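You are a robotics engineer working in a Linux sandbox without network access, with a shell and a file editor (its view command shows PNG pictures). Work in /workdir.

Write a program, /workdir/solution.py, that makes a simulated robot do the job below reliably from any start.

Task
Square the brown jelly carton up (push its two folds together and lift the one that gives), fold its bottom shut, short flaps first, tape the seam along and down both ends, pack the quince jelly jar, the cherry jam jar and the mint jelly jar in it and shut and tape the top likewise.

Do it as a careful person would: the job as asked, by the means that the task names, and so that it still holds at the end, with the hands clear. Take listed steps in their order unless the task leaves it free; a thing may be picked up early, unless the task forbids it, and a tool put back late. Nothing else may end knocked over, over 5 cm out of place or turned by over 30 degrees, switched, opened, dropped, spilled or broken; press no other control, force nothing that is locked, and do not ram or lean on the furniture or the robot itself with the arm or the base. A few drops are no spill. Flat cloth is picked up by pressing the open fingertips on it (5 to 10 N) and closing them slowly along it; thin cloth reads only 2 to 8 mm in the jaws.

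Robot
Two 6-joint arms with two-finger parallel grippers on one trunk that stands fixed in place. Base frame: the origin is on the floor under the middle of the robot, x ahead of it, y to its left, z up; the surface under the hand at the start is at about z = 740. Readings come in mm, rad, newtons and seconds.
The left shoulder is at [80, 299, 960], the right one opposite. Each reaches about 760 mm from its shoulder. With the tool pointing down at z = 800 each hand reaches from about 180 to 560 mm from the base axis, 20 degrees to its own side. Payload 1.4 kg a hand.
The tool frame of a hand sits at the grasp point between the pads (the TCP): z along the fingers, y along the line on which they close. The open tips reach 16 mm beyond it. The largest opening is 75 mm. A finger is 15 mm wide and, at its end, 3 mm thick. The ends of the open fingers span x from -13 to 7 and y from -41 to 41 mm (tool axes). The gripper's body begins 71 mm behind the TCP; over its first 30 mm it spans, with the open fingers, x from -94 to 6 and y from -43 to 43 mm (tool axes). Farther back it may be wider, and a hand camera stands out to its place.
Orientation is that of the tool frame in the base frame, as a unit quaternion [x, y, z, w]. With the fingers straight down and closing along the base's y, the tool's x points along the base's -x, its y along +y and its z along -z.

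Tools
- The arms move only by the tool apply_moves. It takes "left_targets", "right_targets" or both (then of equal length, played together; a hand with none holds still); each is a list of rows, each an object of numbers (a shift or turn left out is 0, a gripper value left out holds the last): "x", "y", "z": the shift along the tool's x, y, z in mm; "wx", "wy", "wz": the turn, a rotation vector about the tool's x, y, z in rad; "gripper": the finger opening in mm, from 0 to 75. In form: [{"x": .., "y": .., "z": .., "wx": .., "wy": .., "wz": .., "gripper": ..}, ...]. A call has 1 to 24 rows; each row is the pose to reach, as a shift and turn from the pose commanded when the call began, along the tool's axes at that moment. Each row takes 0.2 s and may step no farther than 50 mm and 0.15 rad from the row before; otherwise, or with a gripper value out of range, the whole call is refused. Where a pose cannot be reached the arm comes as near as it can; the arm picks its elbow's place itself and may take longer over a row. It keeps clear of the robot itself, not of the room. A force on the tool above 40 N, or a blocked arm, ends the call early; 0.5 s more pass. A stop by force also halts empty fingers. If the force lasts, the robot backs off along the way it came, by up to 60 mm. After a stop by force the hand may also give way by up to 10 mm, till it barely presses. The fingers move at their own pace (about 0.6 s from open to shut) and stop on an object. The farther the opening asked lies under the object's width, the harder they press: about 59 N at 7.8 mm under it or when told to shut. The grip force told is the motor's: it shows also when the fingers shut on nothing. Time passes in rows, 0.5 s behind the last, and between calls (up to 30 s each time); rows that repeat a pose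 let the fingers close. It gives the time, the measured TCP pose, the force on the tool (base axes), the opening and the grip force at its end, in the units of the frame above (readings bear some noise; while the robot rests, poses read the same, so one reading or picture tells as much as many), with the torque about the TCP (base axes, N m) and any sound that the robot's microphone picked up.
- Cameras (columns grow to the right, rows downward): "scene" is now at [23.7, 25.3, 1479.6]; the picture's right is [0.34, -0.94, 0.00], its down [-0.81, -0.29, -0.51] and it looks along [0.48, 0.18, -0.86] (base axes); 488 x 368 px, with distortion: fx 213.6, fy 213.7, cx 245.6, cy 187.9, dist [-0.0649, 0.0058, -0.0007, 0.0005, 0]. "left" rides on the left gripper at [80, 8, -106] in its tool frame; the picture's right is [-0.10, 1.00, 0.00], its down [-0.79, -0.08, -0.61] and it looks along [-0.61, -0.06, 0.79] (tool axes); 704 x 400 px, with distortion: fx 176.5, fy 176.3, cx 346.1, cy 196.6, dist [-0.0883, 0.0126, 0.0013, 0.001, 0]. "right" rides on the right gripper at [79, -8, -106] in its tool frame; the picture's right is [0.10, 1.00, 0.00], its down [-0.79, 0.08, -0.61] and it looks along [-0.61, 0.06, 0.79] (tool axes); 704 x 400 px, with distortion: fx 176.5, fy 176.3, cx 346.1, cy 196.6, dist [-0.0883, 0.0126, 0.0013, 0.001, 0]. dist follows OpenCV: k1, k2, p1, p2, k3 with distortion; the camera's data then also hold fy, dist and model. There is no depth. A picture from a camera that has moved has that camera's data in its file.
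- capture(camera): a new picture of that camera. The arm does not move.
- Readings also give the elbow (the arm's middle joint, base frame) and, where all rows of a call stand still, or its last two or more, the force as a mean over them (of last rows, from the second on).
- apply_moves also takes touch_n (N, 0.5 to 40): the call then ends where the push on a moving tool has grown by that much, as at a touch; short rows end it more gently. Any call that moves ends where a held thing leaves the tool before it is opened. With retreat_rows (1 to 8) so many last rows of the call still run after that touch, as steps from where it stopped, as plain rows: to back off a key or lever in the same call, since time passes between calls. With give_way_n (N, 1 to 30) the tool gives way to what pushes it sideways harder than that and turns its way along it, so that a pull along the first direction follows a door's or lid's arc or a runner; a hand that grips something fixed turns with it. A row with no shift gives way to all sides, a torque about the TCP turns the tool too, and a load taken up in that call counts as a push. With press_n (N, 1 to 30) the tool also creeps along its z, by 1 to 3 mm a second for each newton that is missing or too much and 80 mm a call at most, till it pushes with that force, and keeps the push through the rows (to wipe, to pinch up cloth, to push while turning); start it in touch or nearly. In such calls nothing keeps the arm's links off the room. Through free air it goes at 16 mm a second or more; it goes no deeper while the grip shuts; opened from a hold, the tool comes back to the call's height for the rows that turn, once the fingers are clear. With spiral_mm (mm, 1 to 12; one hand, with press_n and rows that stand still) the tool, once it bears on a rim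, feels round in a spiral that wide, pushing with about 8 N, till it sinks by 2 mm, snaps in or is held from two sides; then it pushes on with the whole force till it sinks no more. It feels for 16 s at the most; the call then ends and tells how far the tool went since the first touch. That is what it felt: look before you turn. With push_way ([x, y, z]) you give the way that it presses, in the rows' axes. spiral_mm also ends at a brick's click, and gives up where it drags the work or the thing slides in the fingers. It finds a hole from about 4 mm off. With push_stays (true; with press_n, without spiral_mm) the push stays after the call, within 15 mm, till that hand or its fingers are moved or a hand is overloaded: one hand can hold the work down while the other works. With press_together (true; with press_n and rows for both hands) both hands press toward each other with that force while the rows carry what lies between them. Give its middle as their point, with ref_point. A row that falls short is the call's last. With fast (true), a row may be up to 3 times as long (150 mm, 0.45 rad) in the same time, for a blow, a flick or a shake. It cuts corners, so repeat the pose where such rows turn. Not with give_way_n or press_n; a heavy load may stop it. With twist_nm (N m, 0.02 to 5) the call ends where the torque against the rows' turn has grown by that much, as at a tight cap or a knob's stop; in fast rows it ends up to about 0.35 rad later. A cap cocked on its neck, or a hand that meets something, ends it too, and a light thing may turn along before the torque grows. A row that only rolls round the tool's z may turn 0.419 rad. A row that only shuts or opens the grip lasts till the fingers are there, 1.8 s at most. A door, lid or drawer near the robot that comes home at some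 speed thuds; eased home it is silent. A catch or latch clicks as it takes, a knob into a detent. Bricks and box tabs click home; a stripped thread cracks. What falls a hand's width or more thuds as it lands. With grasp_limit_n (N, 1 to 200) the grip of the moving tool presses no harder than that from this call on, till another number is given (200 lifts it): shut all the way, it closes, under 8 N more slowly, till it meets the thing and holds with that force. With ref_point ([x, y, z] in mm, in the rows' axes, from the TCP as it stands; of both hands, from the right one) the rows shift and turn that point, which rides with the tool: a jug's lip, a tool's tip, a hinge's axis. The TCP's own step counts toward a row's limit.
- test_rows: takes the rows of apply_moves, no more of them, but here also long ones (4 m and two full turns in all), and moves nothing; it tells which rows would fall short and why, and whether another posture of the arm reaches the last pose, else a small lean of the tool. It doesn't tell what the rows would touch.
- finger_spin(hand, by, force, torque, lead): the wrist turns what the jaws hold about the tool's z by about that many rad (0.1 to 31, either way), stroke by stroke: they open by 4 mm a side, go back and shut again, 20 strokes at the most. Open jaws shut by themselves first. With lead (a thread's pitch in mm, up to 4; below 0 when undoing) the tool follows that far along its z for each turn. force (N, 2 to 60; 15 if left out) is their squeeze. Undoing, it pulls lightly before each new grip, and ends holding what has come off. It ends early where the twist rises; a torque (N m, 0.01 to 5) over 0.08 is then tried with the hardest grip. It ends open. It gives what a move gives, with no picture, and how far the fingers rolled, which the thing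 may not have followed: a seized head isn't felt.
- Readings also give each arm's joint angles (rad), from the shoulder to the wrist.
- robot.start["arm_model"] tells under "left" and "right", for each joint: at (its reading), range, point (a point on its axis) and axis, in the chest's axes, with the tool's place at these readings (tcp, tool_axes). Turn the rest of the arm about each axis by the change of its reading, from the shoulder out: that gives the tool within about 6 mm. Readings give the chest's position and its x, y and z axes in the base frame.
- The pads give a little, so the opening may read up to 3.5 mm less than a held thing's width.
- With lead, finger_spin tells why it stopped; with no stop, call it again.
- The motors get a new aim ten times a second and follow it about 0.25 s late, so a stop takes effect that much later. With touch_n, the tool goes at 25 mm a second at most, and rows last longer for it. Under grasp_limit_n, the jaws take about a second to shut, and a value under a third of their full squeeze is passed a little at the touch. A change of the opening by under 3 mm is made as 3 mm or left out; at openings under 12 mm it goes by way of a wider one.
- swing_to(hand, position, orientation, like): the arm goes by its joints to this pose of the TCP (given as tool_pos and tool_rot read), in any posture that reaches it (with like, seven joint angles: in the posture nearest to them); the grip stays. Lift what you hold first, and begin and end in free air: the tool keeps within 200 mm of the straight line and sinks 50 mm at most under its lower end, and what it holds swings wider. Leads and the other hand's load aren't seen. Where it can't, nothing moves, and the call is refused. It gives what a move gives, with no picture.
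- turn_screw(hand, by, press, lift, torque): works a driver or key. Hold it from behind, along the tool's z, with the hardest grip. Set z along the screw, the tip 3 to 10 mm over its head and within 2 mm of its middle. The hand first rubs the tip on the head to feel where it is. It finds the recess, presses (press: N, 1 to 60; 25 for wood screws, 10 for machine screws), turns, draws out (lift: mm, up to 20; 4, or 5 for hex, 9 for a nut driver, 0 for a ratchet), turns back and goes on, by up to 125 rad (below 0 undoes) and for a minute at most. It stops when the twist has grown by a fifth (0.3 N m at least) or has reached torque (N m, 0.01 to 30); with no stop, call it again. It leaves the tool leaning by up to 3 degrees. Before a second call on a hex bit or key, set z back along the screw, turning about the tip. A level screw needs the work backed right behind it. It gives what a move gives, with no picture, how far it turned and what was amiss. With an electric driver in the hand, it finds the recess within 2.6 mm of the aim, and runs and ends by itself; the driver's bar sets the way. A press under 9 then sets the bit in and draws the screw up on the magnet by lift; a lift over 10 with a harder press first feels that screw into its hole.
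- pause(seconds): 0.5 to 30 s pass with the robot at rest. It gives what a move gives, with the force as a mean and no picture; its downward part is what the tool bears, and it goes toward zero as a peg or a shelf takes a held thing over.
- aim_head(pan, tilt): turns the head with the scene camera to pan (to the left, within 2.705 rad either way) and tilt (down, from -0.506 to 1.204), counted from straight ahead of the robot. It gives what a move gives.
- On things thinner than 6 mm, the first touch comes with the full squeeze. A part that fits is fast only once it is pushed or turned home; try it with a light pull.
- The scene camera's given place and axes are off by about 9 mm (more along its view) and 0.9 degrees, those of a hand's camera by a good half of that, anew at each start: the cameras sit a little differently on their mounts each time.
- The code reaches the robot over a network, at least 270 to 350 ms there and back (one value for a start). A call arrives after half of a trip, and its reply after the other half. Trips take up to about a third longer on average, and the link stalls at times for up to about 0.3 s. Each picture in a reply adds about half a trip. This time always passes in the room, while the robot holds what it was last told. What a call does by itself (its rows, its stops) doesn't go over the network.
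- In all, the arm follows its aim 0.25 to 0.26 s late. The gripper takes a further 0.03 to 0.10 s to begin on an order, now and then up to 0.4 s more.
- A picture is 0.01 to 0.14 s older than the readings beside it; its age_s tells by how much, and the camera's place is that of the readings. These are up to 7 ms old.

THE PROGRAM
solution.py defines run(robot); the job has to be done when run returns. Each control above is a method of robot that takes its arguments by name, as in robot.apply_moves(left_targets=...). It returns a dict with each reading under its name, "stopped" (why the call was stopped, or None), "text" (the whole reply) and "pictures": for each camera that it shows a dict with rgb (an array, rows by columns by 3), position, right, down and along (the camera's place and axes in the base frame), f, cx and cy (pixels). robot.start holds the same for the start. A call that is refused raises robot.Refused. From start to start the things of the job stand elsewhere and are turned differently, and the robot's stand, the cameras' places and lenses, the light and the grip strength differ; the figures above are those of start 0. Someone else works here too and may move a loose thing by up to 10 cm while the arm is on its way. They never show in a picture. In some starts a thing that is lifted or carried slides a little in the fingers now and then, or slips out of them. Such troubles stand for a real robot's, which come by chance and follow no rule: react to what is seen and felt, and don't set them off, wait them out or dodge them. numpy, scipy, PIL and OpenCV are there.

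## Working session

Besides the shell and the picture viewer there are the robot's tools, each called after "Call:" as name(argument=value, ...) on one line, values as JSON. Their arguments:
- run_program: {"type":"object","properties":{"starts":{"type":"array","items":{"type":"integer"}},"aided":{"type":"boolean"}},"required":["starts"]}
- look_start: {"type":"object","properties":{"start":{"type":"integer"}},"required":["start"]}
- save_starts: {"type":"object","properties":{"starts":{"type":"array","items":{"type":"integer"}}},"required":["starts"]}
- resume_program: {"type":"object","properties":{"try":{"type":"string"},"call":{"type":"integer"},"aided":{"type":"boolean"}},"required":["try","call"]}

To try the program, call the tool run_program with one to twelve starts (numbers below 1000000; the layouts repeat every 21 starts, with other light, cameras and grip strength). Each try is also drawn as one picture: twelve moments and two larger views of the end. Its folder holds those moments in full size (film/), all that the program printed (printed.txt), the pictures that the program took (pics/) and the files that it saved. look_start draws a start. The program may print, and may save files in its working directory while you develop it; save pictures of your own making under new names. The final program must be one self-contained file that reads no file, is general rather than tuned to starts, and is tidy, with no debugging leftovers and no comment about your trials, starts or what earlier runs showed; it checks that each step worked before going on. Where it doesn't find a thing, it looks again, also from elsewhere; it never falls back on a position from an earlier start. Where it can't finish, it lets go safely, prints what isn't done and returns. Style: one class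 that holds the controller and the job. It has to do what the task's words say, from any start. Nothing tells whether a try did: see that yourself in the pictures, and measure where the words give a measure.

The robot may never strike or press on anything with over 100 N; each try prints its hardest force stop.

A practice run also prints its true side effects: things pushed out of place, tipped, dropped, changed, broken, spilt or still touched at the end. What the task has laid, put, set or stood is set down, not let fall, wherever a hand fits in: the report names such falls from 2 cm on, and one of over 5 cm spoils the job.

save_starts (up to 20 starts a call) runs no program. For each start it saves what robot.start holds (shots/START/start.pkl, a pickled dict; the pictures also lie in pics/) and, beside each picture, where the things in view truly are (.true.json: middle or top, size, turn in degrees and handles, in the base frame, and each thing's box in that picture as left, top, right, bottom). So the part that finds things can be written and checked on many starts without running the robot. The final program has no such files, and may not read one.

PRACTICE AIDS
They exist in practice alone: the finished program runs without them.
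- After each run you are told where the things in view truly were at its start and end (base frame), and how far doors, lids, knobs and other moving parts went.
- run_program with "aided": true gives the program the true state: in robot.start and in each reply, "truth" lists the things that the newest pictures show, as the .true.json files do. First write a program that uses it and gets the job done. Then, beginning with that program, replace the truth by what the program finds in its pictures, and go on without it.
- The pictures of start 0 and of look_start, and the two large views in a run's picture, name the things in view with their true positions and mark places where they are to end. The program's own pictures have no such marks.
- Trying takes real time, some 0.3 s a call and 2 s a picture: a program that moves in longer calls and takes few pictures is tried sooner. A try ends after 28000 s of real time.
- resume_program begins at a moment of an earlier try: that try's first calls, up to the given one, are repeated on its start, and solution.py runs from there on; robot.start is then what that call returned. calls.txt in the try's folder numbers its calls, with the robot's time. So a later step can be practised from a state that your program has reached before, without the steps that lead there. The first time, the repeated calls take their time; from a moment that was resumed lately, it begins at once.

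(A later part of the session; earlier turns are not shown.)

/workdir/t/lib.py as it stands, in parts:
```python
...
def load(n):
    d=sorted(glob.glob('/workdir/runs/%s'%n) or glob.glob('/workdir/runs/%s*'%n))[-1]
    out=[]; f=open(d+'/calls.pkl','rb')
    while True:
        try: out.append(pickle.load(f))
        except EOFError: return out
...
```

```bash
cd /workdir && cat src/b_vision.py; cat t/g1.py; cat v.py
```

```text
# ---------------------------------------------------------------- pictures

def make_view(picture):
    """A picture's camera, and its colours as log ratios that are zero on the grey table."""
    rgb = cv2.GaussianBlur(picture['rgb'].astype(np.float32), (0, 0), 0.6) + 2
    red, green, blue = np.log(rgb).transpose(2, 0, 1)
    warm, lime, light = red - blue, green - (red + blue) / 2, rgb.mean(2)
    grey = (light > 60) & (rgb.max(2) < 245) & (np.abs(warm) < 0.4)
    cast = np.percentile(warm[grey], 25) if grey.any() else 0
    table = grey & (warm <= cast + 0.05)
    tint, shade = (np.median(lime[table]), np.median(light[table])) if table.any() else (0, 128)
    axes = np.column_stack([picture['right'], picture['down'], picture['along']])
    return SimpleNamespace(
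        eye=np.array(picture['position'], float), axes=Rotation.from_matrix(axes).as_matrix(),
        focal=vec(picture['f'], picture.get('fy', picture['f'])), centre=vec(picture['cx'], picture['cy']),
        dist=np.array(picture['dist'], float), light=np.log(light), table_light=float(np.log(shade)),
        warm=(warm - cast).astype(np.float32), lime=(lime - tint).astype(np.float32),
        brown=(rgb[..., 0] * np.exp(-cast) - rgb[..., 2]).astype(np.float32))


def distort(view, x):
    k1, k2, p1, p2, k3 = view.dist
    r2, a, b = dot(x, x)[..., None], x[..., :1], x[..., 1:]
    skew = np.concatenate([2 * p1 * a * b + p2 * (r2 + 2 * a * a), p1 * (r2 + 2 * b * b) + 2 * p2 * a * b], -1)
    return x * (1 + r2 * (k1 + r2 * (k2 + r2 * k3))) + skew


def project(view, points):
    local = (points - view.eye) @ view.axes
    depth = np.maximum(local[..., 2], 1e-3 + norm(local[..., :2]) / 3.5)
    return distort(view, local[..., :2] / depth[..., None]) * view.focal + view.centre


def in_picture(view, pixels, border=3):
    return ((pixels > border) & (pixels < np.array(view.light.shape[::-1]) - 1 - border)).all(-1)


def sample(image, pixels):
    grid = np.asarray(pixels, np.float32).reshape(-1, pixels.shape[-2], 2)
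    return cv2.remap(image, grid, None, cv2.INTER_LINEAR, borderMode=cv2.BORDER_REPLICATE).reshape(pixels.shape[:-1])


def in_sight(view, points, border=3):
    """Whether the points are in the picture and not behind the robot's arms or stand."""
    centres, radii = view.balls
    rays, offsets = unit(points - view.eye), centres - view.eye
    depth = rays @ offsets.T
    hidden = (dot(offsets, offsets) - depth ** 2 < radii ** 2) & (depth > 0)
    hidden &= depth - radii < norm(points - view.eye)[..., None]
    share = np.clip((900 - points[..., 2]) / np.maximum(view.eye[2] - points[..., 2], 1), 0, 1)
    clear = points[..., 0] + share * (view.eye[0] - points[..., 0]) > 160
    return in_picture(view, project(view, points), border) & clear & ~hidden.any(-1)


def plan_view(middle, half, cell, z):
    """A square grid of points at height z."""
    steps = np.arange(-half, half + cell / 2, cell)
    return level(middle, z) + steps[:, None, None] * EX + steps[None, :, None] * EY


def peak(profiles):
    """The place of each row's maximum, between its samples, and its height."""
    rows, k = np.arange(len(profiles)), np.clip(profiles.argmax(1), 1, profiles.shape[1] - 2)
    before, at, after = (profiles[rows, k + d] for d in (-1, 0, 1))
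    return k + np.clip((before - after) / np.minimum(2 * (before - 2 * at + after), -1e-6), -1, 1), profiles.max(1)


def rim_points(panels, rim, lift):
    chosen = panels[rim[:, 0].astype(int)]
    normal = unit(cross(chosen[:, 1], chosen[:, 2]))
    return chosen[:, 0] + (rim[:, None, 1:3] @ chosen[:, 1:])[:, 0] + lift[:, None] * normal


def rim_edges(view, panels, rim):
    """Where rim points appear: lift to the face that shows, point, outward direction in space and in the picture."""
    chosen = panels[rim[:, 0].astype(int)]
    normal = unit(cross(chosen[:, 1], chosen[:, 2]))
    outward = unit((rim[:, None, 3:5] @ chosen[:, 1:])[:, 0])
    tangent = cross(normal, outward)
    beside = unit(cross(rim_points(panels, rim, np.zeros(len(rim))) - view.eye, tangent))
    beside *= np.sign(dot(beside, outward))[:, None]
    lift = 1.5 * np.sign(dot(view.eye - chosen[:, 0], normal))
    points = rim_points(panels, rim, lift)
    pixels = project(view, points)
    across = unit(project(view, points + tangent) - pixels)[:, ::-1] * [1, -1]
    return lift, points, beside, across * np.sign(dot(project(view, points + beside) - pixels, across))[:, None]


def match_outline(view, panels, reach):
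    """The carton's outline points, and how many pixels farther out its brown ends near each (nan: nowhere)."""
    lift, points, beside, across = rim_edges(view, panels, RIM)
    shown = TOP_LAYER if np.ptp(panels[:, 0, 2]) < 15 else np.arange(12)
    keep = in_sight(view, points, 6) & np.isin(RIM[:, 0], shown)
    for gap in (2, 9):
        keep &= np.isinf(hits(panels[shown], view.eye, points + gap * beside - view.eye).min(1))
    rim, lift, points, across = RIM[keep], lift[keep], points[keep], across[keep]
    if not len(rim):
        return rim, lift, points, across, np.zeros(0)
    steps = np.arange(-reach - 3, reach + 7.1, 0.5)
    line = project(view, points)[:, None] + steps[:, None] * across[:, None]
    warm, light, brown = (sample(image, line) for image in (view.warm, view.light, view.brown))
    grey = (warm < 0.28) & (light > np.log(45))
    ends = (warm[:, :-20] > 0.42) & (grey[:, 12:-8] | grey[:, 20:] & (shown is TOP_LAYER))
    place, height = peak(np.where(ends, brown[:, 4:-16] - brown[:, 8:-12], 0))
    return rim, lift, points, across, np.where(height > 6, steps[6] + place / 2, np.nan)


def brown_mask(view):
    return (view.warm > 0.42) & (view.lime < 0.17) & (view.lime > -0.12) & (view.light > np.log(25))


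def silhouette(view, panels):
    mask = np.zeros(view.light.shape, np.uint8)
    for quad in np.round(project(view, panel_corners(panels)) * 8).astype(np.int32):
        cv2.fillConvexPoly(mask, quad, 1, shift=3)
    return mask


def centroid(mask):
    moments = cv2.moments(mask, True)
    return vec(moments['m10'], moments['m01']) / max(moments['m00'], 1)


def carton_blob(view):
    """The largest brown patch over the working area."""
    mask = cv2.morphologyEx(brown_mask(view).astype(np.uint8), cv2.MORPH_CLOSE, np.ones((3, 3), np.uint8))
    count, labels = cv2.connectedComponents(cv2.morphologyEx(mask, cv2.MORPH_OPEN, np.ones((5, 5), np.uint8)))
    area = plan_view(vec(450, 0), 600, 10, TABLE + 30)[35:86]
    votes = np.bincount(np.round(sample(labels.astype(np.float32), project(view, area))).astype(int).ravel(),
                        minlength=count + 1)
    blob = (labels == 1 + votes[1:].argmax()).astype(np.uint8)
    outlines = cv2.findContours(blob, cv2.RETR_EXTERNAL, cv2.CHAIN_APPROX_SIMPLE)[0]
    return cv2.drawContours(blob, outlines, -1, 1, -1)


def overlay(view, blob, stance, state):
    """The state shifted so that its silhouette is centred on the blob, and how well the two then overlap."""
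    state, target = state.copy(), centroid(blob)
    for _ in range(3):
        mask = silhouette(view, carton_panels(stance, state))
        middle = carton_middle(stance, state)
        slope = (project(view, middle + np.eye(3)[:2]) - project(view, middle)).T
        shift = np.linalg.solve(slope, target - centroid(mask))
        if norm(shift) < 3:
            break
        state[:2] += np.clip(shift, -250, 250)
    return np.count_nonzero(mask & blob) / max(np.count_nonzero(mask | blob), 1), state


def slot_depth(view, state):
    """How dark the slots between the flaps are where a flat carton in this state has them on top."""
    along, across = heading(state[2]), heading(state[2] + 90)
    slots = level(state, TABLE + 11) - 35 * along + np.r_[-118:-58:5, 63:123:5][:, None, None] * across
    light = sample(view.light, project(view, slots + np.arange(-15, 16, 1.5)[:, None] * along))
    return np.median(np.median(light, 1) - light[:, 6:-6].min(1))


def flap_angle(view, stance, state, flap, least, most):
    """The angle of an upper flap at which its free edges best lie on edges that no other panel accounts for."""
    rim = RIM[(RIM[:, 0] == 8 + flap) & (RIM[:, 2] > 0.2)]
    angles, state, scores = np.arange(least, most + 1, 2.0), state.copy(), []
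    others = np.delete(carton_panels(stance, state), 8 + flap, 0)
    for state[8 + flap] in angles:
        _, points, beside, across = rim_edges(view, carton_panels(stance, state), rim)
        inner, outer = (hits(others, view.eye, points + gap * beside - view.eye) for gap in (-6, 6))
        behind = [np.where(np.isfinite(depths.min(1)), depths.argmin(1), -1) for depths in (inner, outer)]
        shown = in_sight(view, points) & (inner.min(1) > 0.99)
        line = project(view, points)[:, None] + vec(-1, 1)[:, None] * across[:, None]
        light, warm = sample(view.light, line), sample(view.warm, line)
        contrast = np.tanh((np.abs(np.diff(light)) + np.abs(np.diff(warm)))[:, 0] / 0.3) - 0.25
        scores.append((contrast * (behind[0] == behind[1]) - (warm[:, 0] < 0.2))[shown].sum())
    return angles[np.argmax(scores)]


def climb(score, start, steps):
    """A local maximum of score and its height, found by steps that are halved again and again."""
    best, top = start, score(start)
    for size in np.repeat([1, 1 / 2, 1 / 4, 1 / 8], [12, 4, 4, 4]):
        trials = best + size * np.r_[np.diag(steps), -np.diag(steps)]
        scores = [score(trial) for trial in trials]
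        if max(scores) > top:
            best, top = trials[np.argmax(scores)], max(scores)
    return best, top


def ramp(value, low, high):
    return np.clip((value - low) / (high - low), 0, 1).astype(np.float32)


def look_up(view, image, points):
    """The image at points in space, zero where they are out of sight."""
    return sample(image, project(view, points)) * in_sight(view, points)


def edge_strength(view, inside, outside):
    pixels = project(view, np.stack([inside, outside], -2))
    return np.mean(sum(np.diff(sample(image, pixels)) ** 2 for image in (view.light, view.warm, view.lime)) ** 0.4)


def slant(view, point):
    """How far from straight down the camera looks at a point, as a tangent."""
    return norm((point - view.eye)[:2]) / (view.eye[2] - point[2])


def find_jars(view, middle, half):
    """Standing jars near a place, by their gold or glaring lids, the clearest first."""
    gold = ramp(view.lime - 0.15 * view.warm, 0.03, 0.07) * ramp(view.warm - 1.3 * view.lime, 0, 0.1)
    lid = np.maximum(gold, ramp(view.light - view.table_light, 0.3, 0.45))
    grid, disc = plan_view(middle, half, 4, JAR_TOP), norm(plan_view(NONE, 24, 4, 0)) < 23
    filled = cv2.filter2D(sample(lid, project(view, grid)), -1, disc / disc.sum())
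    places, filled = grid[filled > 0.6], filled[filled > 0.6]
    if not len(places):
        return []
    away = bearing(places - view.eye)[:, None]
    spokes = heading(away + np.arange(-110, 111, 10))
    scores = (filled - sample(lid, project(view, places[:, None] + 37 * spokes)).mean(1)) * in_sight(view, places)
    jars = []
    while scores.max() > 0.45:
        k = scores.argmax()
        gap = 0.6 * norm(places[k] - view.eye) / view.focal[0]
        inside, outside = (LID_RADIUS - gap) * spokes[k], (LID_RADIUS + gap) * spokes[k]
        at = level(climb(lambda xy: edge_strength(view, level(xy, JAR_TOP) + inside, level(xy, JAR_TOP) + outside),
                         places[k, :2], vec(1, 1))[0], JAR_TOP)
        body = project(view, at - 26 * heading(away[k] + np.arange(-45, 46, 15)) - np.r_[22:66:6][:, None, None] * UP)
        jars.append(SimpleNamespace(at=at, score=scores[k], green=np.percentile(sample(view.lime, body), 70),
                                    orange=np.percentile(sample(view.brown, body), 70), slant=slant(view, at)))
        scores[norm(places - places[k]) < 48] = 0
    return jars


def find_gun(view, middle, half):
    """The lying tape gun near a place, by its blue handle and hub and its roll; one find for each side that fits."""
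    blue, orange = ramp(-view.warm, 0.1, 0.25), ramp(view.warm, 0.3, 0.45)
    patch = plan_view(NONE, 80, 5, 0).reshape(-1, 3)
    bar, hub, ring = patch[np.abs(patch[:, 1]) <= 35], patch[norm(patch) < 35], patch[np.abs(norm(patch) - 44) < 7]
    weight = np.clip(np.minimum(1.4 - np.abs(bar[:, 1]) / 18, 5 - np.abs(bar[:, 0]) / 14), -0.5, 1)
    weight /= weight.clip(0).sum()

    def score(pose, side):
        R = lying_axes(pose[2], side)
        handle = level(pose, GUN_HEIGHT)
        top = level(handle + R @ (HUB - HANDLE), GUN_HEIGHT + HUB[2])
        return (look_up(view, blue, handle + bar @ R.T) @ weight + 0.6 * look_up(view, blue, top + hub).mean()
                + 0.4 * look_up(view, orange - blue, top + ring).mean()) / 2

    grid = plan_view(middle, half, 6, GUN_HEIGHT)
    mask = (sample(blue, project(view, grid)) > 0.5) & in_picture(view, project(view, grid))
    _, labels, stats, _ = cv2.connectedComponentsWithStats(mask.astype(np.uint8))
    spots = [grid[labels == k].mean(0)[:2] for k in np.argsort(-stats[:, 4])[:6] if k and stats[k, 4] > 20]
    guesses = [np.r_[spot, yaw] for spot in spots for yaw in range(0, 360, 15)]
    guns = []
    for side in (1, -1) if guesses else ():
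        guess = max(guesses, key=lambda pose: score(pose, side))
        pose, height = climb(lambda pose: score(pose, side), guess, vec(6, 6, 3))
        axes = lying_axes(pose[2], side)
        guns.append(SimpleNamespace(at=level(pose, GUN_HEIGHT) - axes @ HANDLE, axes=axes, score=height))
    return [gun for gun in guns if gun.score > 0.58 and slant(view, gun.at) < 1.45]


def hub_shift(view, at, axes):
    """How far the held gun's hub is from where it should be, along the gun's axes."""
    spokes = heading(np.arange(0, 360, 10)) @ axes.T
    hub = at + axes @ HUB
    spokes = spokes[in_picture(view, project(view, hub + 40 * spokes), 8)]

    def score(shift, gap):
        inner, outer = (sample(view.warm, project(view, hub + axes @ shift + (36 + g) * spokes)) for g in (-gap, gap))
        return np.mean(np.tanh(outer / 0.3) - np.tanh(inner / 0.3))

    shift = NONE
    for gap in (9, 4, 1.5):
        shift, fit = climb(lambda shift: score(shift, gap), shift, np.full(3, gap / 3))
    return shift if fit > 0.8 else np.full(3, np.inf)


def taped(view, middle, along, across, span):
    """The share of a stretch on the carton's face that differs in colour from the card on both sides of it."""
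    points = middle + np.linspace(*span, 12)[:, None, None] * along + vec(-44, -8, 8, 44)[:, None] * across
    points = points[in_sight(view, points).all(1)]
    if len(points) < 6:
        return np.nan
    colours = np.stack([sample(image, project(view, points)) for image in (view.light, view.warm, view.lime)], -1)
    return np.mean(dot(colours[:, 1] - colours[:, 0], colours[:, 2] - colours[:, 3]) > 0.07 ** 2)


def bare_table(view, grid):
    """Which points of a plan view show the grey table."""
    pixels = project(view, grid)
    warm, lime, light = (sample(cv2.GaussianBlur(image, (0, 0), 1), pixels)
                         for image in (view.warm, view.lime, view.light - view.table_light))
    return (np.abs(warm) < 0.1) & (np.abs(lime) < 0.05) & (light > -0.6) & (light < 0.4) & in_sight(view, grid)


# ---------------------------------------------------------------- calibration

# One estimate holds each arm's errors with its camera's, those of the scene camera, and the carton's state.
PARTS = {'left': np.arange(18), 'right': 18 + np.arange(18), 'scene': 36 + np.arange(6)}
CARTON = 42 + np.arange(12)
ARM_SPREAD = np.repeat([0.035, 5, 0.02, 1, 0.006], [6, 3, 3, 3, 3])
SPREAD = np.r_[ARM_SPREAD, ARM_SPREAD, 5, 5, 9, 0.01, 0.01, 0.01, np.zeros(12)]
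JITTER = np.repeat([1.2, 0.005], 3)     # of a hand's camera from one picture to the next


def place_camera(view, estimate, jitter=np.zeros(6)):
    errors = estimate[PARTS[view.name]]
    p, R = view.told if view.name == 'scene' else true_chain(view.name, errors, view.q, view.loads)[:2]
    twist = rodrigues(errors[-3:] + jitter[3:])
    view.eye = p + R @ (TIP + twist @ (view.mount[0] - TIP) + errors[-6:-3] + jitter[:3])
    view.axes = R @ twist @ view.mount[1]


def camera_mount(views):
    """The place of a hand's camera in its tool's axes, from where the dark corners of the open fingers show."""
    view, light = views[0], np.mean([view.light for view in views], 0)
    view.eye, view.axes = view.mount
    corners, steps, seen = vec((5, 39, 14.5), (5, -39, 14.5)), np.arange(1.5, 8)[:, None], []
    for corner in corners:
        mirror, pixel = np.sign(corner), project(view, corner)
        edges = project(view, corner + mirror * [-1.5 * EY - steps * EX, EY + steps * vec(0, 0.5, -2)]) - pixel
        across = unit(edges[:, -1:] - edges[:, :1])[..., ::-1] * [1, -1]
        across *= np.sign(dot(across, edges[:, -1:] - edges[::-1, -1:]))[..., None]

        def score(at):
            outer, inner = (sample(light, at[..., None, None, :] + edges + s * across) for s in (1, -1))
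            return np.tanh(2 * (outer - inner)).mean((-1, -2))

        trials = pixel + vec(*product(range(-18, 19), repeat=2))
        seen.append(climb(score, trials[score(trials).argmax()], vec(0.5, 0.5))[0])

    def misses(eye):
        view.eye = eye
        return (project(view, corners) - seen).ravel()

    return least_squares(misses, view.eye).x, view.axes


def refine(view, stance, estimate, covariance):
    """Updates the estimate from the carton's outline. Also gives the share of the outline that then fits."""
    size = len(estimate)
    start = np.r_[estimate, np.zeros(6)]
    prior = np.diag(np.r_[np.zeros(size), (JITTER * (0.15 if view.name == 'scene' else 1)) ** 2])
    prior[:size, :size] = covariance
    spread = np.sqrt(np.diag(prior))
    active = [k for k in np.r_[PARTS[view.name], CARTON, size:size + 6] if spread[k] > 0]

    def panels_at(x):
        place_camera(view, x, x[size:])
        return carton_panels(stance, x[CARTON])

    def seen_at(x):
        points = rim_points(panels_at(x), rim, lift)
        return dot(project(view, points), across)

    x, reach = start, 28
    for _ in range(7):
        rim, lift, _, across, offset = match_outline(view, panels_at(x), reach)
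        found = np.isfinite(offset)
        if found.sum() < 20:
            return estimate, covariance, 0
        slopes, now = np.zeros((len(rim), size + 6)), seen_at(x)
        for k in active:
            slopes[:, k] = (seen_at(x + 0.01 * spread[k] * (np.arange(size + 6) == k)) - now) / (0.01 * spread[k])
        slopes, miss = slopes[found], offset[found]
        wanted, expected = miss + slopes @ (x - start), slopes @ prior @ slopes.T
        reach = min(reach, 2 + 3 * np.sqrt(np.median(np.diag(expected))))
        for scale in (reach / 2, reach / 4, reach / 6):
            noise = 0.4 ** 2 * max(1, found.sum() / 30) * (1 + (miss / max(scale, 0.6)) ** 2) * max(1, scale / 2)
            gain = np.linalg.solve(expected + np.diag(noise), slopes @ prior).T
            x = start + gain @ wanted
            miss = wanted - slopes @ (x - start)
        reach = max(3, round(reach * 0.6))
    panels_at(x)
    after = (prior - gain @ slopes @ prior)[:size, :size]
    return x[:size], (after + after.T) / 2, np.count_nonzero(np.abs(miss) < 1.2) / len(rim)
exec(open('/workdir/t/lib.py').read())
run=sys.argv[1]; a,b=int(sys.argv[2]),int(sys.argv[3])
D=load(run); M=mounts(D[0][2]); ims=[]
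for n,(name,kw,r) in enumerate(D):
    if 'left_tool_pos' in r: last=r
    if name=='capture' and a<=n<=b:
        v=view_of(r['pictures'][kw['camera']],kw['camera'],last,M,np.zeros(54))
        T=[t for t in r['truth'] if 'gun' in t['name']]
        G=find_gun(v,vec(550,-250),600)
        print(n,kw['camera'],[(g.at,round(bearing(g.axes[:,0])),g.axes[2,2],round(g.score,2)) for g in G],[(t['centre'],t['yaw']) for t in T])
        im=v.rgb[...,::-1].copy()
        ims.append(cv2.resize(im,None,fx=1.5,fy=1.5) if kw['camera']=='scene' else im)
sheet(ims[:6],2)
#!/usr/bin/env python3
"""v.py run cols scale name[:x0,y0,x1,y1] ...  (hand pictures are turned by 180 degrees; crop applies after turning)"""
import sys,glob,cv2,numpy as np
run=sorted(glob.glob('/workdir/runs/%s*'%sys.argv[1]))[-1] if sys.argv[1]!='L' else sorted(glob.glob('/workdir/runs/*'),key=lambda x:int(x.split('/')[-1].split('_')[0]))[-1]
cols=int(sys.argv[2]); sc=float(sys.argv[3]); ims=[]
for a in sys.argv[4:]:
    n,_,crop=a.partition(':')
    for f in sorted(glob.glob(run+'/pics/'+n+'*.png')) or sorted(glob.glob(run+'/'+n+'*.png')):
        if '000_' in f and n.startswith('*'): continue
        i=cv2.imread(f)
        if '/pics/' in f and 'scene' not in f: i=cv2.rotate(i,cv2.ROTATE_180)
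        if crop:
            x0,y0,x1,y1=map(int,crop.split(',')); i=i[y0:y1,x0:x1]
        i=cv2.resize(i,None,fx=sc,fy=sc,interpolation=cv2.INTER_CUBIC if sc>1 else cv2.INTER_AREA)
        cv2.putText(i,f.split('/')[-1][:-4],(3,14),cv2.FONT_HERSHEY_SIMPLEX,0.5,(0,255,255),1)
        ims.append(i)
h=max(i.shape[0] for i in ims); w=max(i.shape[1] for i in ims); rows=(len(ims)+cols-1)//cols
M=np.zeros((rows*h,min(cols,len(ims))*w,3),np.uint8)
for k,i in enumerate(ims):
    r,c=divmod(k,cols); M[r*h:r*h+i.shape[0],c*w:c*w+i.shape[1]]=i
cv2.imwrite('/workdir/tmp/m.png',M); print(run,len(ims),M.shape)
```

```bash
cd /workdir && cat runs/072_start33/log.txt | cut -c1-260 | head -40; ls runs/072_start24/pics | head -80 | tr '\n' ' '
```

```text
== 0 find the carton call 0 t=0 cpu=1
  #6 measure scene 0.63 lying [436.6 -21.  -17.1   2. ] | true [378.4  12.1 687.4] -32.0 open 90 tilt 24 
  #6 measure scene 0.81 lying [434.4 -22.4 162.4   2. ] | true [378.4  12.1 687.4] 148.0 open 90 tilt 24 
== 1 calibrate call 6 t=7 cpu=1
  #34 measure scene 0.98 lying [433.4 -16.7 162.4   2. ] | true [378.4  12.1 687.4] 148.0 open 90 tilt 24 
== 2 find the jars and the tape gun call 61 t=120 cpu=6
  #89 jars quin[745.  237.4] cher[535.1 262.5] mint[ 485.2 -298.4] | quin[760 237 776] cher[544 261 776] mint[ 490 -302  776] blue[ 589 -456  769]y10
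  #90 gun [ 585. -452.  769.] 12 1 | blue[ 589 -456  769]y10
  site [0. 0. 0.]
== 3 find a place for the tape gun call 90 t=174 cpu=8
== 4 make room call 90 t=174 cpu=9
  #90 measure scene 0.98 lying [443.2  -8.8 163.3   2. ] | true [378.4  12.1 687.4] 148.0 open 90 tilt 24 
  #98 jars quin[750.8 237.1] cher[536.9 263. ] mint[ 485.2 -298.4] | quin[760 237 776] cher[544 261 776] mint[ 490 -302  776] blue[ 589 -456  769]y10
  #102 pick right [ 489.  -297.1  785. ] z [0.0, 0.0, -1.0] | quin[760 237 776] cher[544 261 776] mint[ 490 -302  776] blue[ 589 -456  769]y10
    width 53.4
  #108 release right [ 340. -520.  785.] width 53.4
  #116 pick left [536.4 267.2 785. ] z [0.0, -0.0, -1.0] | quin[760 237 776] cher[544 261 776] mint[ 340 -524  776] blue[ 589 -456  769]y10
    width 53.4
  #122 release left [340. 540. 785.] width 53.4
  #137 measure scene 0.97 lying [413.  -10.7 226.8   2. ] | true [421.5 -12.8 746.2] 210.0 open 90 tilt 42 
  #145 jars quin[751.5 237. ] cher[343.5 536.9] mint[ 332.5 -517. ] | quin[760 237 776] cher[355 537 776] mint[ 340 -524  776] blue[ 589 -456  769]y10
  #156 measure scene 0.97 lying [404.9 -14.7 271.4   2. ] | true [414. -16. 747.] 270.7 open 2 tilt 1 
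  #184 jars quin[727.4 248.4] cher[343.9 536.8] mint[ 335.2 -521.5] | quin[760 237 776] cher[355 537 776] mint[ 340 -524  776] blue[ 589 -456  769]y10
== 5 lay the tape gun ready call 185 t=359 cpu=16
  #189 pick right [ 539.4 -478.7  764. ] z [0.63, 0.13, -0.77] | quin[760 237 776] cher[355 537 776] mint[ 340 -524  776] blue[ 589 -456  769]y10
    width 21.8
  #195 release right [ 557.  -507.7  764. ] width 21.8
  #201 gun [ 572. -470.  769.] 48 1 | mint[ 397 -517  767]t90 blue[ 577 -474  769]y45
== 6 calibrate there call 201 t=384 cpu=17
== 7 square the carton up call 253 t=488 cpu=22
    #259 l [ 420.  318. 1073.] lag [-3.  1. -5.] true [414.1 -16.3 747.4] 270.6 open 2 tilt 0 
    #262 l [395. 239. 985.] lag [-1.  1. -1.] true [414.2 -16.2 747.3] 270.7 open 2 tilt 1 
    #265 l [310.  86. 911.] lag [-1.  1.  0.] true [414.2 -16.2 747.3] 270.7 open 2 tilt 1 
    #270 l [ 280.  430. 1000.] lag [-2.  1. -2.] true [414.  -16.4 748.2] 270.6 open 2 tilt 0 
    #271 r [ 311. -240.  948.] lag [ 2. -2.  0.] true [414.3 -16.2 747.5] 270.7 open 2 tilt 0 
    #275 r [ 421. -119.  918.] lag [ 1. -1.  1.] true [414.2 -16.1 746.4] 270.6 open 2 tilt 0 
    #279 r [342.  50. 920.] lag [ 1. -0.  1.] true [414.3 -16.2 747.5] 270.7 open 2 tilt 0 
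    #283 r [ 280. -430. 1000.] lag [ 3. -2.  0.] true [414.  -16.4 748.2] 270.6 open 2 tilt 0 
TROUBLE #283 a jar is not to be seen ['square_up:1492', 'take_stock:1244', 'find_jars:1967', 'find_jars:1220']
    #284 l [ 280.  430. 1000.] lag [-1.  0. -1.] r [ 280. -430. 1000.] lag [ 2. -2. -0.] true [414.  -16.4 748.2] 270.6 open 2 tilt 0 
000_left.json 000_left.png 000_right.json 000_right.png 000_scene.json 000_scene.png 007_scene.json 007_scene.png 011_left.json 011_left.png 014_left.json 014_left.png 018_left.json 018_left.png 022_left.json 022_left.png 027_left.json 027_left.png 031_left.json 031_left.png 035_left.json 035_left.png 038_scene.json 038_scene.png 040_scene.json 040_scene.png 044_right.json 044_right.png 048_right.json 048_right.png 052_right.json 052_right.png 057_right.json 057_right.png 061_right.json 061_right.png 065_right.json 065_right.png 069_right.json 069_right.png 072_scene.json 072_scene.png 074_scene.json 074_scene.png 076_left.json 076_left.png 078_right.json 078_right.png 082_left.json 082_left.png 087_left.json 087_left.png 092_left.json 092_left.png 093_scene.json 093_scene.png 098_right.json 098_right.png 101_right.json 101_right.png 107_right.json 107_right.png 108_scene.json 108_scene.png 112_scene.json 112_scene.png 114_left.json 114_left.png 116_right.json 116_right.png 120_left.json 120_left.png 124_left.json 124_left.png 128_left.json 128_left.png 129_scene.json 129_scene.png 133_right.json 133_right.png 
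```

```bash
cd /workdir && cat t/lib.py && cat > /tmp/a.py <<'E'
exec(open('/workdir/t/lib.py').read())
D=load('072_start33')
for n in range(183,203):
    name,kw,r=D[n]
    T=[(t['name'][:5],t['centre'],t.get('tilt')) for t in r.get('truth',[]) if 'mint' in t['name'] or 'gun' in t['name']]
    print(n,name,kw.get('camera',''),len(kw.get('right_targets',[])),r.get('right_tool_pos'),r.get('right_elbow'),T, [l for l in r['text'].split('\n') if 'heard' in l])
E
python3 /tmp/a.py
```

```text
import pickle,glob,sys,time
exec(open('/workdir/src/a_geometry.py').read()); exec(open('/workdir/src/b_vision.py').read())
np.set_printoptions(precision=1,suppress=True,linewidth=190)
def load(n):
    d=sorted(glob.glob('/workdir/runs/%s'%n) or glob.glob('/workdir/runs/%s*'%n))[-1]
    out=[]; f=open(d+'/calls.pkl','rb')
    while True:
        try: out.append(pickle.load(f))
        except EOFError: return out
def reading(r,h): return np.array(r[h+'_tool_pos']),Rotation.from_quat(r[h+'_tool_rot']).as_matrix()
def mounts(start):
    M={'scene':(NONE,np.eye(3))}
    for h in HANDS:
        v=make_view(start['pictures'][h]); p,R=reading(start,h); M[h]=(R.T@(v.eye-p),R.T@v.axes)
    return M
def view_of(pic,name,last,M,est):
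    v=make_view(pic); v.name=name; v.mount=M[name]; v.told=(v.eye,v.axes); v.loads=[]; v.rgb=pic['rgb']
    if name!='scene':
        R=v.axes@M[name][1].T; v.q=solve(name,v.eye-R@M[name][0],R)[0]
    place_camera(v,est); C=[];Rr=[]
    for h in HANDS:
        c,r=arm_balls(true_chain(h,est[PARTS[h]],solve(h,*reading(last,h))[0]),last[h+'_grip_width'])
        if h==name: c,r=c[:8],r[:8]
        C.append(c);Rr.append(r)
    v.balls=(np.concatenate(C),np.concatenate(Rr)); return v
def truth_flat(r):
    for t in r.get('truth',[]):
        if t['name']=='brown jelly carton inside':
            return np.r_[(np.array(t['top'])+turn(UP,t['yaw'])@[75,44,0])[:2],t['yaw']]
def draw(v,panels,im=None,sc=2):
    im=cv2.resize(v.rgb[...,::-1].copy(),None,fx=sc,fy=sc,interpolation=cv2.INTER_CUBIC)
    rim,lift,pts,across,off=match_outline(v,panels,3)
    for p,o in zip(project(v,pts),off): cv2.circle(im,tuple(np.round((p+.5)*sc-.5).astype(int)),1,(0,255,0) if abs(o)<1.2 else (0,0,255),-1)
    return im
def sheet(ims,cols,name='/workdir/tmp/m.png'):
    h=max(i.shape[0] for i in ims); w=max(i.shape[1] for i in ims); M=np.zeros(((len(ims)+cols-1)//cols*h,cols*w,3),np.uint8)
    for k,i in enumerate(ims): M[k//cols*h:k//cols*h+i.shape[0],k%cols*w:k%cols*w+i.shape[1]]=i
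    cv2.imwrite(name,M)
def truth_state(r,psi_hint=None):
    """stance, state from the truth; unknown flaps nan"""
    T={t['name'].replace('brown jelly carton ',''):t for t in r.get('truth',[])}
    a=[T[k]['now'] if k!='back wall' else 180-T[k]['now'] for k in('left wall','right wall','back wall') if k in T]
    deg=a[0] if a else 90; e=vec(cos(deg),0,sin(deg)); mid={'front':-75*e,'right':110*EX,'back':75*e,'left':-110*EX}; A=[];B=[];fl=[]
    for k,m in mid.items():
        h=50.5 if k in('front','back') else 46.75
        if k+' wall' in T: A.append(m*1.015); B.append(T[k+' wall']['centre'])
        for e2,sg in(('bottom',-1),('top',1)):
            n='%s %s flap'%(k,e2)
            if n in T: A.append(m+sg*h*EY); B.append(T[n]['pivot']); fl.append((np.array(T[n]['pivot']),T[n]['now']))
    if 'brown jelly carton' in T: A.append(mid['front']); B.append(T['brown jelly carton']['centre'])
    if len(A)<3: return None,None
    A=np.array(A);B=np.array(B,float); R=Rotation.align_vectors(B-B.mean(0),A-A.mean(0))[0].as_matrix(); o=B.mean(0)-R@A.mean(0)
    if R[2,2]>.99: stance='lying'; psi=bearing(R[:,0])
    elif abs(R[2,1])>.99:
        stance='stilted' if o[2]>830 else 'upright'; psi=bearing(R[:,0])
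        if psi_hint is not None: psi=psi_hint+wrap(psi-psi_hint,180)
        else: psi=psi%180 if psi%180>45 else psi%180+180
        if R[2,1]<0: deg=180-deg
    elif abs(R[2,0])>.99: stance='on end'; psi=bearing(R[:,1])-90
    else: return 'tilted',np.r_[o,deg]
    st=np.r_[o[:2],psi,deg,np.zeros(8)]; P=carton_panels(stance,st); hinge=P[4:,0]+P[4:,1]/2; st[4:]=np.nan
    for p,now in fl: st[4+norm(hinge-p).argmin()]=now
    if abs(carton_middle(stance,st)[2]-o[2])>6: return 'lifted',np.r_[o,deg]
    return stance,st
import json
def start_views(cams=('scene','left','right')):
    for k in range(20):
        S=pickle.load(open('/workdir/shots/%d/start.pkl'%k,'rb')); M=mounts(S)
        for cam in cams:
            yield 's%d'%k,view_of(S['pictures'][cam],cam,S,M,np.zeros(54)),json.load(open('/workdir/shots/%d/pics/000_%s.true.json'%(k,cam)))['things']
def run_views(run,cams=('scene','left','right')):
    D=load(run); M=mounts(D[0][2])
    for name,kw,r in D:
        if 'left_tool_pos' in r: last=r
        if name=='capture' and kw['camera'] in cams: yield run,view_of(r['pictures'][kw['camera']],kw['camera'],last,M,np.zeros(54)),r['truth']
183 capture right 0 None None [('mint ', [340.0, -524.0, 776.0], 0)] []
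184 apply_moves  18 [284.1, -431.3, 999.5] [114.9, -326.1, 1220.8] [('mint ', [340.0, -524.0, 776.0], 0), ('blue ', [589.0, -456.0, 769.0], 0)] []
185 capture scene 0 None None [('mint ', [340.0, -524.0, 776.0], 0), ('blue ', [589.0, -456.0, 769.0], 0)] []
186 apply_moves  8 [503.0, -488.1, 842.3] [208.0, -379.1, 1179.0] [('mint ', [340.0, -524.0, 776.0], 0), ('blue ', [589.0, -456.0, 769.0], 0)] []
187 pause  0 [503.0, -488.0, 842.5] [208.0, -379.1, 1179.0] [('mint ', [340.0, -524.0, 776.0], 0), ('blue ', [589.0, -456.0, 769.0], 0)] []
188 capture right 0 None None [('mint ', [340.0, -524.0, 776.0], 0), ('blue ', [589.0, -456.0, 769.0], 0)] []
189 capture scene 0 None None [('mint ', [340.0, -524.0, 776.0], 0), ('blue ', [589.0, -456.0, 769.0], 0)] []
190 apply_moves  4 [510.2, -488.0, 797.0] [229.1, -389.1, 1161.0] [('mint ', [340.0, -524.0, 776.0], 0), ('blue ', [589.0, -456.0, 769.0], 0)] []
191 apply_moves  1 [511.8, -485.8, 795.6] [228.8, -388.3, 1160.9] [('mint ', [340.0, -524.0, 776.0], 0), ('blue ', [589.0, -456.0, 769.0], 0)] []
192 apply_moves  5 [558.8, -483.2, 772.1] [259.1, -390.9, 1133.2] [('mint ', [363.0, -524.0, 782.0], 33), ('blue ', [589.0, -456.0, 769.0], 0)] []
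193 apply_moves  2 [559.5, -482.2, 772.1] [260.0, -391.2, 1133.0] [('mint ', [363.0, -524.0, 782.0], 34), ('blue ', [590.0, -461.0, 769.0], 0)] []
194 apply_moves  4 [547.1, -476.4, 787.0] [251.9, -388.9, 1142.0] [('mint ', [375.0, -519.0, 780.0], 51), ('blue ', [576.0, -455.0, 779.0], 3)] []
195 apply_moves  5 [558.9, -505.7, 797.8] [286.9, -430.2, 1068.1] [('mint ', [397.0, -517.0, 767.0], 90), ('blue ', [572.0, -472.0, 788.0], 3)] []
196 apply_moves  2 [562.8, -506.6, 783.3] [287.9, -431.0, 1063.0] [('mint ', [397.0, -517.0, 767.0], 90), ('blue ', [576.0, -473.0, 774.0], 2)] []
197 apply_moves  3 [563.9, -506.1, 776.2] [289.1, -432.1, 1059.0] [('mint ', [397.0, -517.0, 767.0], 90), ('blue ', [577.0, -474.0, 769.0], 1)] []
198 apply_moves  2 [557.8, -505.7, 759.4] [290.9, -433.0, 1054.0] [('mint ', [397.0, -517.0, 767.0], 90), ('blue ', [577.0, -474.0, 769.0], 0)] []
199 apply_moves  3 [527.0, -535.2, 826.1] [271.0, -444.0, 1078.8] [('mint ', [397.0, -517.0, 767.0], 90), ('blue ', [577.0, -474.0, 769.0], 0)] []
200 apply_moves  9 [284.6, -431.3, 999.8] [114.9, -326.1, 1221.0] [('mint ', [397.0, -517.0, 767.0], 90), ('blue ', [577.0, -474.0, 769.0], 0)] []
201 capture scene 0 None None [('mint ', [397.0, -517.0, 767.0], 90), ('blue ', [577.0, -474.0, 769.0], 0)] []
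202 apply_moves  0 [284.1, -431.3, 999.9] [115.1, -327.0, 1220.9] [('mint ', [397.0, -517.0, 767.0], 90), ('blue ', [577.0, -474.0, 769.0], 0)] []
```

```bash
cd /workdir && cat src/a_geometry.py
```

```text
"""Square up a flat carton, shut and tape its bottom, pack three jars in it, shut and tape its top.

Lengths are in mm, forces in N; joint angles are in rad and all other angles in degrees. The arms are soft, so
forces are made by commanding beyond the contact. Arms and cameras are calibrated on the carton's outline.
"""
from collections import namedtuple
from itertools import product
from types import SimpleNamespace

import cv2
import numpy as np
from scipy.optimize import least_squares, linear_sum_assignment
from scipy.sparse.csgraph import dijkstra
from scipy.spatial.transform import Rotation

EX, EY, UP = np.eye(3)
NONE = np.zeros(3)
TABLE = 740.0
HANDS = ('left', 'right')
SIDE = {'left': 1, 'right': -1}
OTHER = {'left': 'right', 'right': 'left'}


# ---------------------------------------------------------------- geometry

def vec(*parts):
    return np.array(parts, float)


def dot(a, b):
    return (a * b).sum(-1)


def norm(v):
    return np.sqrt(dot(v, v))


def unit(v):
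    return v / np.maximum(norm(v), 1e-9)[..., None]


def cross(a, b):
    return a[..., [1, 2, 0]] * b[..., [2, 0, 1]] - a[..., [2, 0, 1]] * b[..., [1, 2, 0]]


def sin(deg):
    return np.sin(np.radians(deg))


def cos(deg):
    return np.cos(np.radians(deg))


def wrap(deg, period=360):
    return (deg + period / 2) % period - period / 2


def heading(deg):
    return np.stack([cos(deg), sin(deg), 0 * deg], -1)


def bearing(v):
    return np.degrees(np.arctan2(v[..., 1], v[..., 0]))


def level(p, z):
    """The point at height z above or below p."""
    return vec(p[0], p[1], z)


def lean(toward, deg):
    """A downward direction that leans toward a level one."""
    return toward * sin(deg) - UP * cos(deg)


def rodrigues(rad):
    return Rotation.from_rotvec(rad).as_matrix()


def turn(axis, deg):
    return rodrigues(axis * np.radians(deg))


def rotvec(R):
    return Rotation.from_matrix(R).as_rotvec()


def frame(z, y):
    """Tool axes with the fingers along z, closing as nearly along y as can be."""
    y = unit(y - z * dot(y, z))
    return np.column_stack([cross(y, z), y, z])


def angle_between(R, S):
    return np.arccos(np.clip(((R * S).sum((-1, -2)) - 1) / 2, -1, 1))


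def carried(R, local):
    return (R @ local[..., None])[..., 0]


# ---------------------------------------------------------------- arms

LOWER = vec(-2.583, -1.536, 0.035, -1.536, 0.035, -2.059)
UPPER = vec(3.019, 2.059, 3.054, 1.536, 3.107, 2.059)
UPPER_ARM, FOREARM, CRANK, WRIST = 264.0, np.hypot(245, 60), np.arctan2(60, 245), 74.0
STIFFNESS = vec(80, 80, 80, 10, 10, 10)                     # N m / rad, of the motors
GIVE = np.radians([0.06, 0.05, 0.045, 0.2, 0.3, 0.15])      # rad / N m, unseen by the motors
PLAY = np.radians([0, 0, 0, 0.15, 0.15, 0.15])
LINK_MASS = (1.4, 1.0, 0.45, 0.4, 0.7)
FOOT = {hand: vec(60, 300 * SIDE[hand], 900) for hand in HANDS}
TIP, TIP_CORNER = vec(0, 0, 15), 2.3     # the fingertips, and how much lower their corner is when they lean

# A pose of the TCP, the opening, and the force that the hand is to exert at a point given in its own axes.
Way = namedtuple('Way', 'p R grip force point', defaults=(None, NONE, TIP))


def chain(hand, q):
    """TCP, tool axes, and a point on and the direction of each joint's axis."""
    s = SIDE[hand]
    out = heading(np.degrees(-s * q[..., 0]))
    across = cross(UP, out)

    def along(pitch):
        return np.sin(pitch)[..., None] * out + np.cos(pitch)[..., None] * UP

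    shoulder = FOOT[hand] + 60.1 * UP + 20 * out
    elbow = shoulder + UPPER_ARM * along(q[..., 1])
    knuckle = elbow + FOREARM * along(q[..., 1] + q[..., 2] - CRANK)
    link = along(q[..., 1:4].sum(-1))
    wrist = knuckle + WRIST * link
    yaw, roll = s * (q[..., 4:5] - np.pi / 2), -s * q[..., 5:6]
    z = link * np.cos(yaw) + across * np.sin(yaw)
    x0 = cross(across, link)
    x = x0 * np.cos(roll) + cross(z, x0) * np.sin(roll)
    points = np.stack([FOOT[hand] + 0 * out, shoulder, elbow, knuckle, wrist, wrist], -2)
    axes = np.stack([0 * out - s * UP, across, across, across, -s * x0, -s * z], -2)
    return wrist + 166.2 * z + 44.2 * x, np.stack([x, cross(z, x), z], -1), points, axes


def solve(hand, p, R):
    """Joint angles for a TCP pose, and their least margin to a limit (negative when out of reach)."""
    s, x, z = SIDE[hand], R[..., 0], R[..., 2]
    wrist = p - 166.2 * z - 44.2 * x - FOOT[hand] - 60.1 * UP
    out = heading(bearing(wrist))
    across = cross(UP, out)
    pitch = np.arctan2(dot(z, out), z[..., 2]) % (2 * np.pi)
    a, b = dot(wrist, out) - 20 - WRIST * np.sin(pitch), wrist[..., 2] - WRIST * np.cos(pitch)
    bend = np.arccos(np.clip((a * a + b * b - UPPER_ARM ** 2 - FOREARM ** 2) / (2 * UPPER_ARM * FOREARM), -1, 1))
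    lift = np.arctan2(a, b) - np.arctan2(FOREARM * np.sin(bend), UPPER_ARM + FOREARM * np.cos(bend))
    x0 = np.cos(pitch)[..., None] * out - np.sin(pitch)[..., None] * UP
    q = np.stack([-s * np.radians(bearing(wrist)), lift, bend + CRANK, pitch - lift - bend - CRANK,
                  np.pi / 2 + s * np.arcsin(np.clip(dot(z, across), -1, 1)),
                  -s * np.arctan2(dot(x, cross(z, x0)), dot(x, x0))], -1)
    stretch = (UPPER_ARM + FOREARM - np.hypot(a, b)) / 100
    return q, np.minimum(np.minimum(q - LOWER, UPPER - q).min(-1), np.where(stretch < 0, stretch, bend))


def torques(hand, q, loads, own_weight=False):
    """Joint torques of forces on the hand, given as (point in tool axes, force)."""
    p, R, points, axes = chain(hand, q)
    pulls = [(6, p + carried(R, point), force) for point, force in loads]
    if own_weight:
        middles = [(points[..., k, :] + points[..., k + 1, :]) / 2 for k in range(1, 5)]
        middles.append(points[..., 5, :] + 70 * R[..., 2])
        pulls += [(k + 2, at, -9.81 * mass * UP) for k, (at, mass) in enumerate(zip(middles, LINK_MASS))]
    return sum((np.arange(6) < n) * dot(axes, cross(at[..., None, :] - points, force[..., None, :]))
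               for n, at, force in pulls) / 1000


def sag(hand, q, loads):
    torque = torques(hand, q, loads, own_weight=True)
    return GIVE * torque + PLAY * np.tanh(torque / 0.05)


def true_chain(hand, errors, q, loads=()):
    """Like chain, for the real arm: errors holds its joint offsets and its foot's shift and turn."""
    p, R, points, axes = chain(hand, q + errors[:6] + sag(hand, q, loads))
    tilt, foot = rodrigues(errors[9:12]), FOOT[hand]
    shift = foot + errors[6:9]
    return (p - foot) @ tilt.T + shift, tilt @ R, (points - foot) @ tilt.T + shift, axes @ tilt.T


def true_solve(hand, errors, p, R, loads=()):
    """The joint readings at which the real arm has this pose, and their margin."""
    tilt, foot = rodrigues(errors[9:12]), FOOT[hand]
    q, margin = solve(hand, (p - foot - errors[6:9]) @ tilt + foot, tilt.T @ R)
    read = q - errors[:6] - sag(hand, q, loads)
    return read, np.minimum(np.minimum(read - LOWER, UPPER - read).min(-1), margin + 0.05 * (margin > 0))


def arm_balls(links, opening, held=()):
    """Centres and radii of balls that cover the hand, what it holds and the arm."""
    p, R, points, _ = links
    gap = opening / 2
    local = [(-3, s * gap, 7, 10) for s in (1, -1)] + [(-13, s * gap, -16, 20) for s in (1, -1)]
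    local += [(-28, s * gap * 0.6, -44, 34) for s in (1, -1)] + [(-12, s * (gap * 0.8 + 6), -62, 22) for s in (1, -1)]
    local += [(-44, 0, -88, 60), (-44, 0, -130, 45), (40, 0, -104, 16), (80, 0, -106, 24), *held]
    local = np.array(local, float)
    joints = [(4, 4, 0, 50), (3, 3, 0, 55), (2, 3, 0.66, 50), (2, 3, 0.33, 55), (2, 2, 0, 65), (1, 2, 0.66, 50),
              (1, 2, 0.33, 50), (1, 1, 0, 60)]
    limbs = np.stack([(1 - k) * points[..., a, :] + k * points[..., b, :] for a, b, k, _ in joints], -2)
    centres = np.concatenate([p[..., None, :] + carried(R[..., None, :, :], local[:, :3]), limbs], -2)
    return centres, np.r_[local[:, 3], [joint[3] for joint in joints]]


# ---------------------------------------------------------------- the carton

HALF_LENGTH, HALF_WIDTH = 111.5, 76.5       # to the walls' middles
LONG_HINGE, SHORT_HINGE, FLAP = 50.5, 46.75, 76.0
# Its own axes (along the long walls, toward the upper flaps, across) in each stance, and its middle's height.
STANCES = {'lying': (np.eye(3), None), 'stilted': (turn(EX, 90), TABLE + 126.3),
           'upright': (turn(EX, 90), TABLE + 52.2), 'on end': (turn(EY, 90), TABLE + 113)}
# Its state: x, y, heading, angle between the walls, four lower and four upper flaps (long, short, long, short).
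WALL_ANGLE, LOWER_FLAPS, UPPER_FLAPS = 3, slice(4, 8), slice(8, 12)
FLAT, TOP_LAYER = 2, [2, 3, 6, 7, 10, 11]   # the walls' angle, and the panels that show, while it lies flat


def carton_middle(stance, state):
    return level(state, STANCES[stance][1] or TABLE + 3.8 + 75 * sin(state[WALL_ANGLE]))


def carton_panels(stance, state):
    """Four walls, four lower and four upper flaps, each as a corner and two edges of its middle surface."""
    slant = vec(cos(state[WALL_ANGLE]), 0, sin(state[WALL_ANGLE]))
    edges = np.array([220 * EX, 150 * slant, -220 * EX, -150 * slant])
    corners = np.cumsum(edges, 0) - edges - 110 * EX - 75 * slant
    run, hinge = unit(edges), np.tile([LONG_HINGE, SHORT_HINGE], 2)[:, None] * EY
    inward = cross(run, EY)
    panels = [np.stack([corners - 1.5 * inward - hinge, edges, 2 * hinge], 1)]
    for s, angle in ((-1, state[LOWER_FLAPS, None]), (1, state[UPPER_FLAPS, None])):
        way, outer = s * EY * cos(angle) + inward * sin(angle), s * EY * sin(angle) - inward * cos(angle)
        root = corners + s * hinge + 3 * run + 1.5 * (outer - s * EY * sin(angle))
        panels.append(np.stack([root, edges - 6 * run, FLAP * way], 1))
    panels = np.concatenate(panels) @ (turn(UP, state[2]) @ STANCES[stance][0]).T
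    panels[:, 0] += carton_middle(stance, state)
    return panels


def sheared(state, angle):
    """A lying carton's state if its walls are turned to this angle and the lowest stays put."""
    shift = 75 * (cos(angle) - cos(state[WALL_ANGLE])) * heading(state[2])
    return np.r_[state[:3] + shift, angle, state[4:]]


def panel_corners(panels):
    return panels[:, None, 0] + vec([0, 0], [1, 0], [1, 1], [0, 1]) @ panels[:, 1:]


def hits(panels, eye, rays):
    """How far along each ray, in its own lengths, each panel lies."""
    corner, a, b = panels.transpose(1, 0, 2)
    normal = cross(a, b)
    with np.errstate(all='ignore'):
        t = dot(corner - eye, normal) / (rays @ normal.T)
        u, v = ((dot(eye - corner, e) + t * (rays @ e.T)) / dot(e, e) for e in (a, b))
    return np.where((t > 0) & (u >= 0) & (u <= 1) & (v >= 0) & (v <= 1), t, np.inf)


def panel_distance(panels, points):
    offset = points[..., None, :] - panels[:, 0]
    for edge in (panels[:, 1], panels[:, 2]):
        offset = offset - np.clip(dot(offset, edge) / dot(edge, edge), 0, 1)[..., None] * edge
    return norm(offset).min(-1)


# Points round every panel: its number, the place on it, and the outward direction, both in its two edges.
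RIM = np.array([(k, *place, *outward) for k in range(12) for side in (0, 1)
                for count, flip in ((15 if k % 2 else 22, 1), (9, -1)) for t in (np.arange(count) + 0.5) / count
                for place, outward in [((t, side)[::flip], (0, 2 * side - 1)[::flip])]])


# ---------------------------------------------------------------- jars and tape gun

JAR_TOP, LID_RADIUS, JAR_WEIGHT = TABLE + 72, 25.5, 2.5
# The gun's own axes: x from the handle to the head, y toward the roll, z along the roll's axle.
GUN_HEIGHT, GUN_WEIGHT = TABLE + 29, 4.7
HANDLE, HUB, ROLLER, GUN_BALANCE = vec(-90, -17.5, 0), vec(35, 9, 24), vec(141.5, -50.5, 0), vec(14, 3, 0)
GUN_BALLS = vec(*[(35 + 26 * cos(a), 9 + 26 * sin(a), 0, 30) for a in range(0, 360, 60)], (100, -25, 0, 30),
                (135, -45, 0, 28), (-25, 8, 0, 28), *[(x, -17.5, 0, 20) for x in (-50, -80, -110, -138)])


def lying_axes(yaw, side=1):
    """Axes of the gun as it lies on either side."""
    return turn(UP, yaw) * [1, side, side]
```

```bash
cd /workdir && python3 t/g1.py 072_start24 74 88
```

```text
74 scene [] [([539.0, -606.0, 769.0], 10.0)]
78 right [] [([539.0, -606.0, 769.0], 10.0)]
81 right [] [([539.0, -606.0, 769.0], 10.0)]
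85 right [] []
86 scene [] []
```

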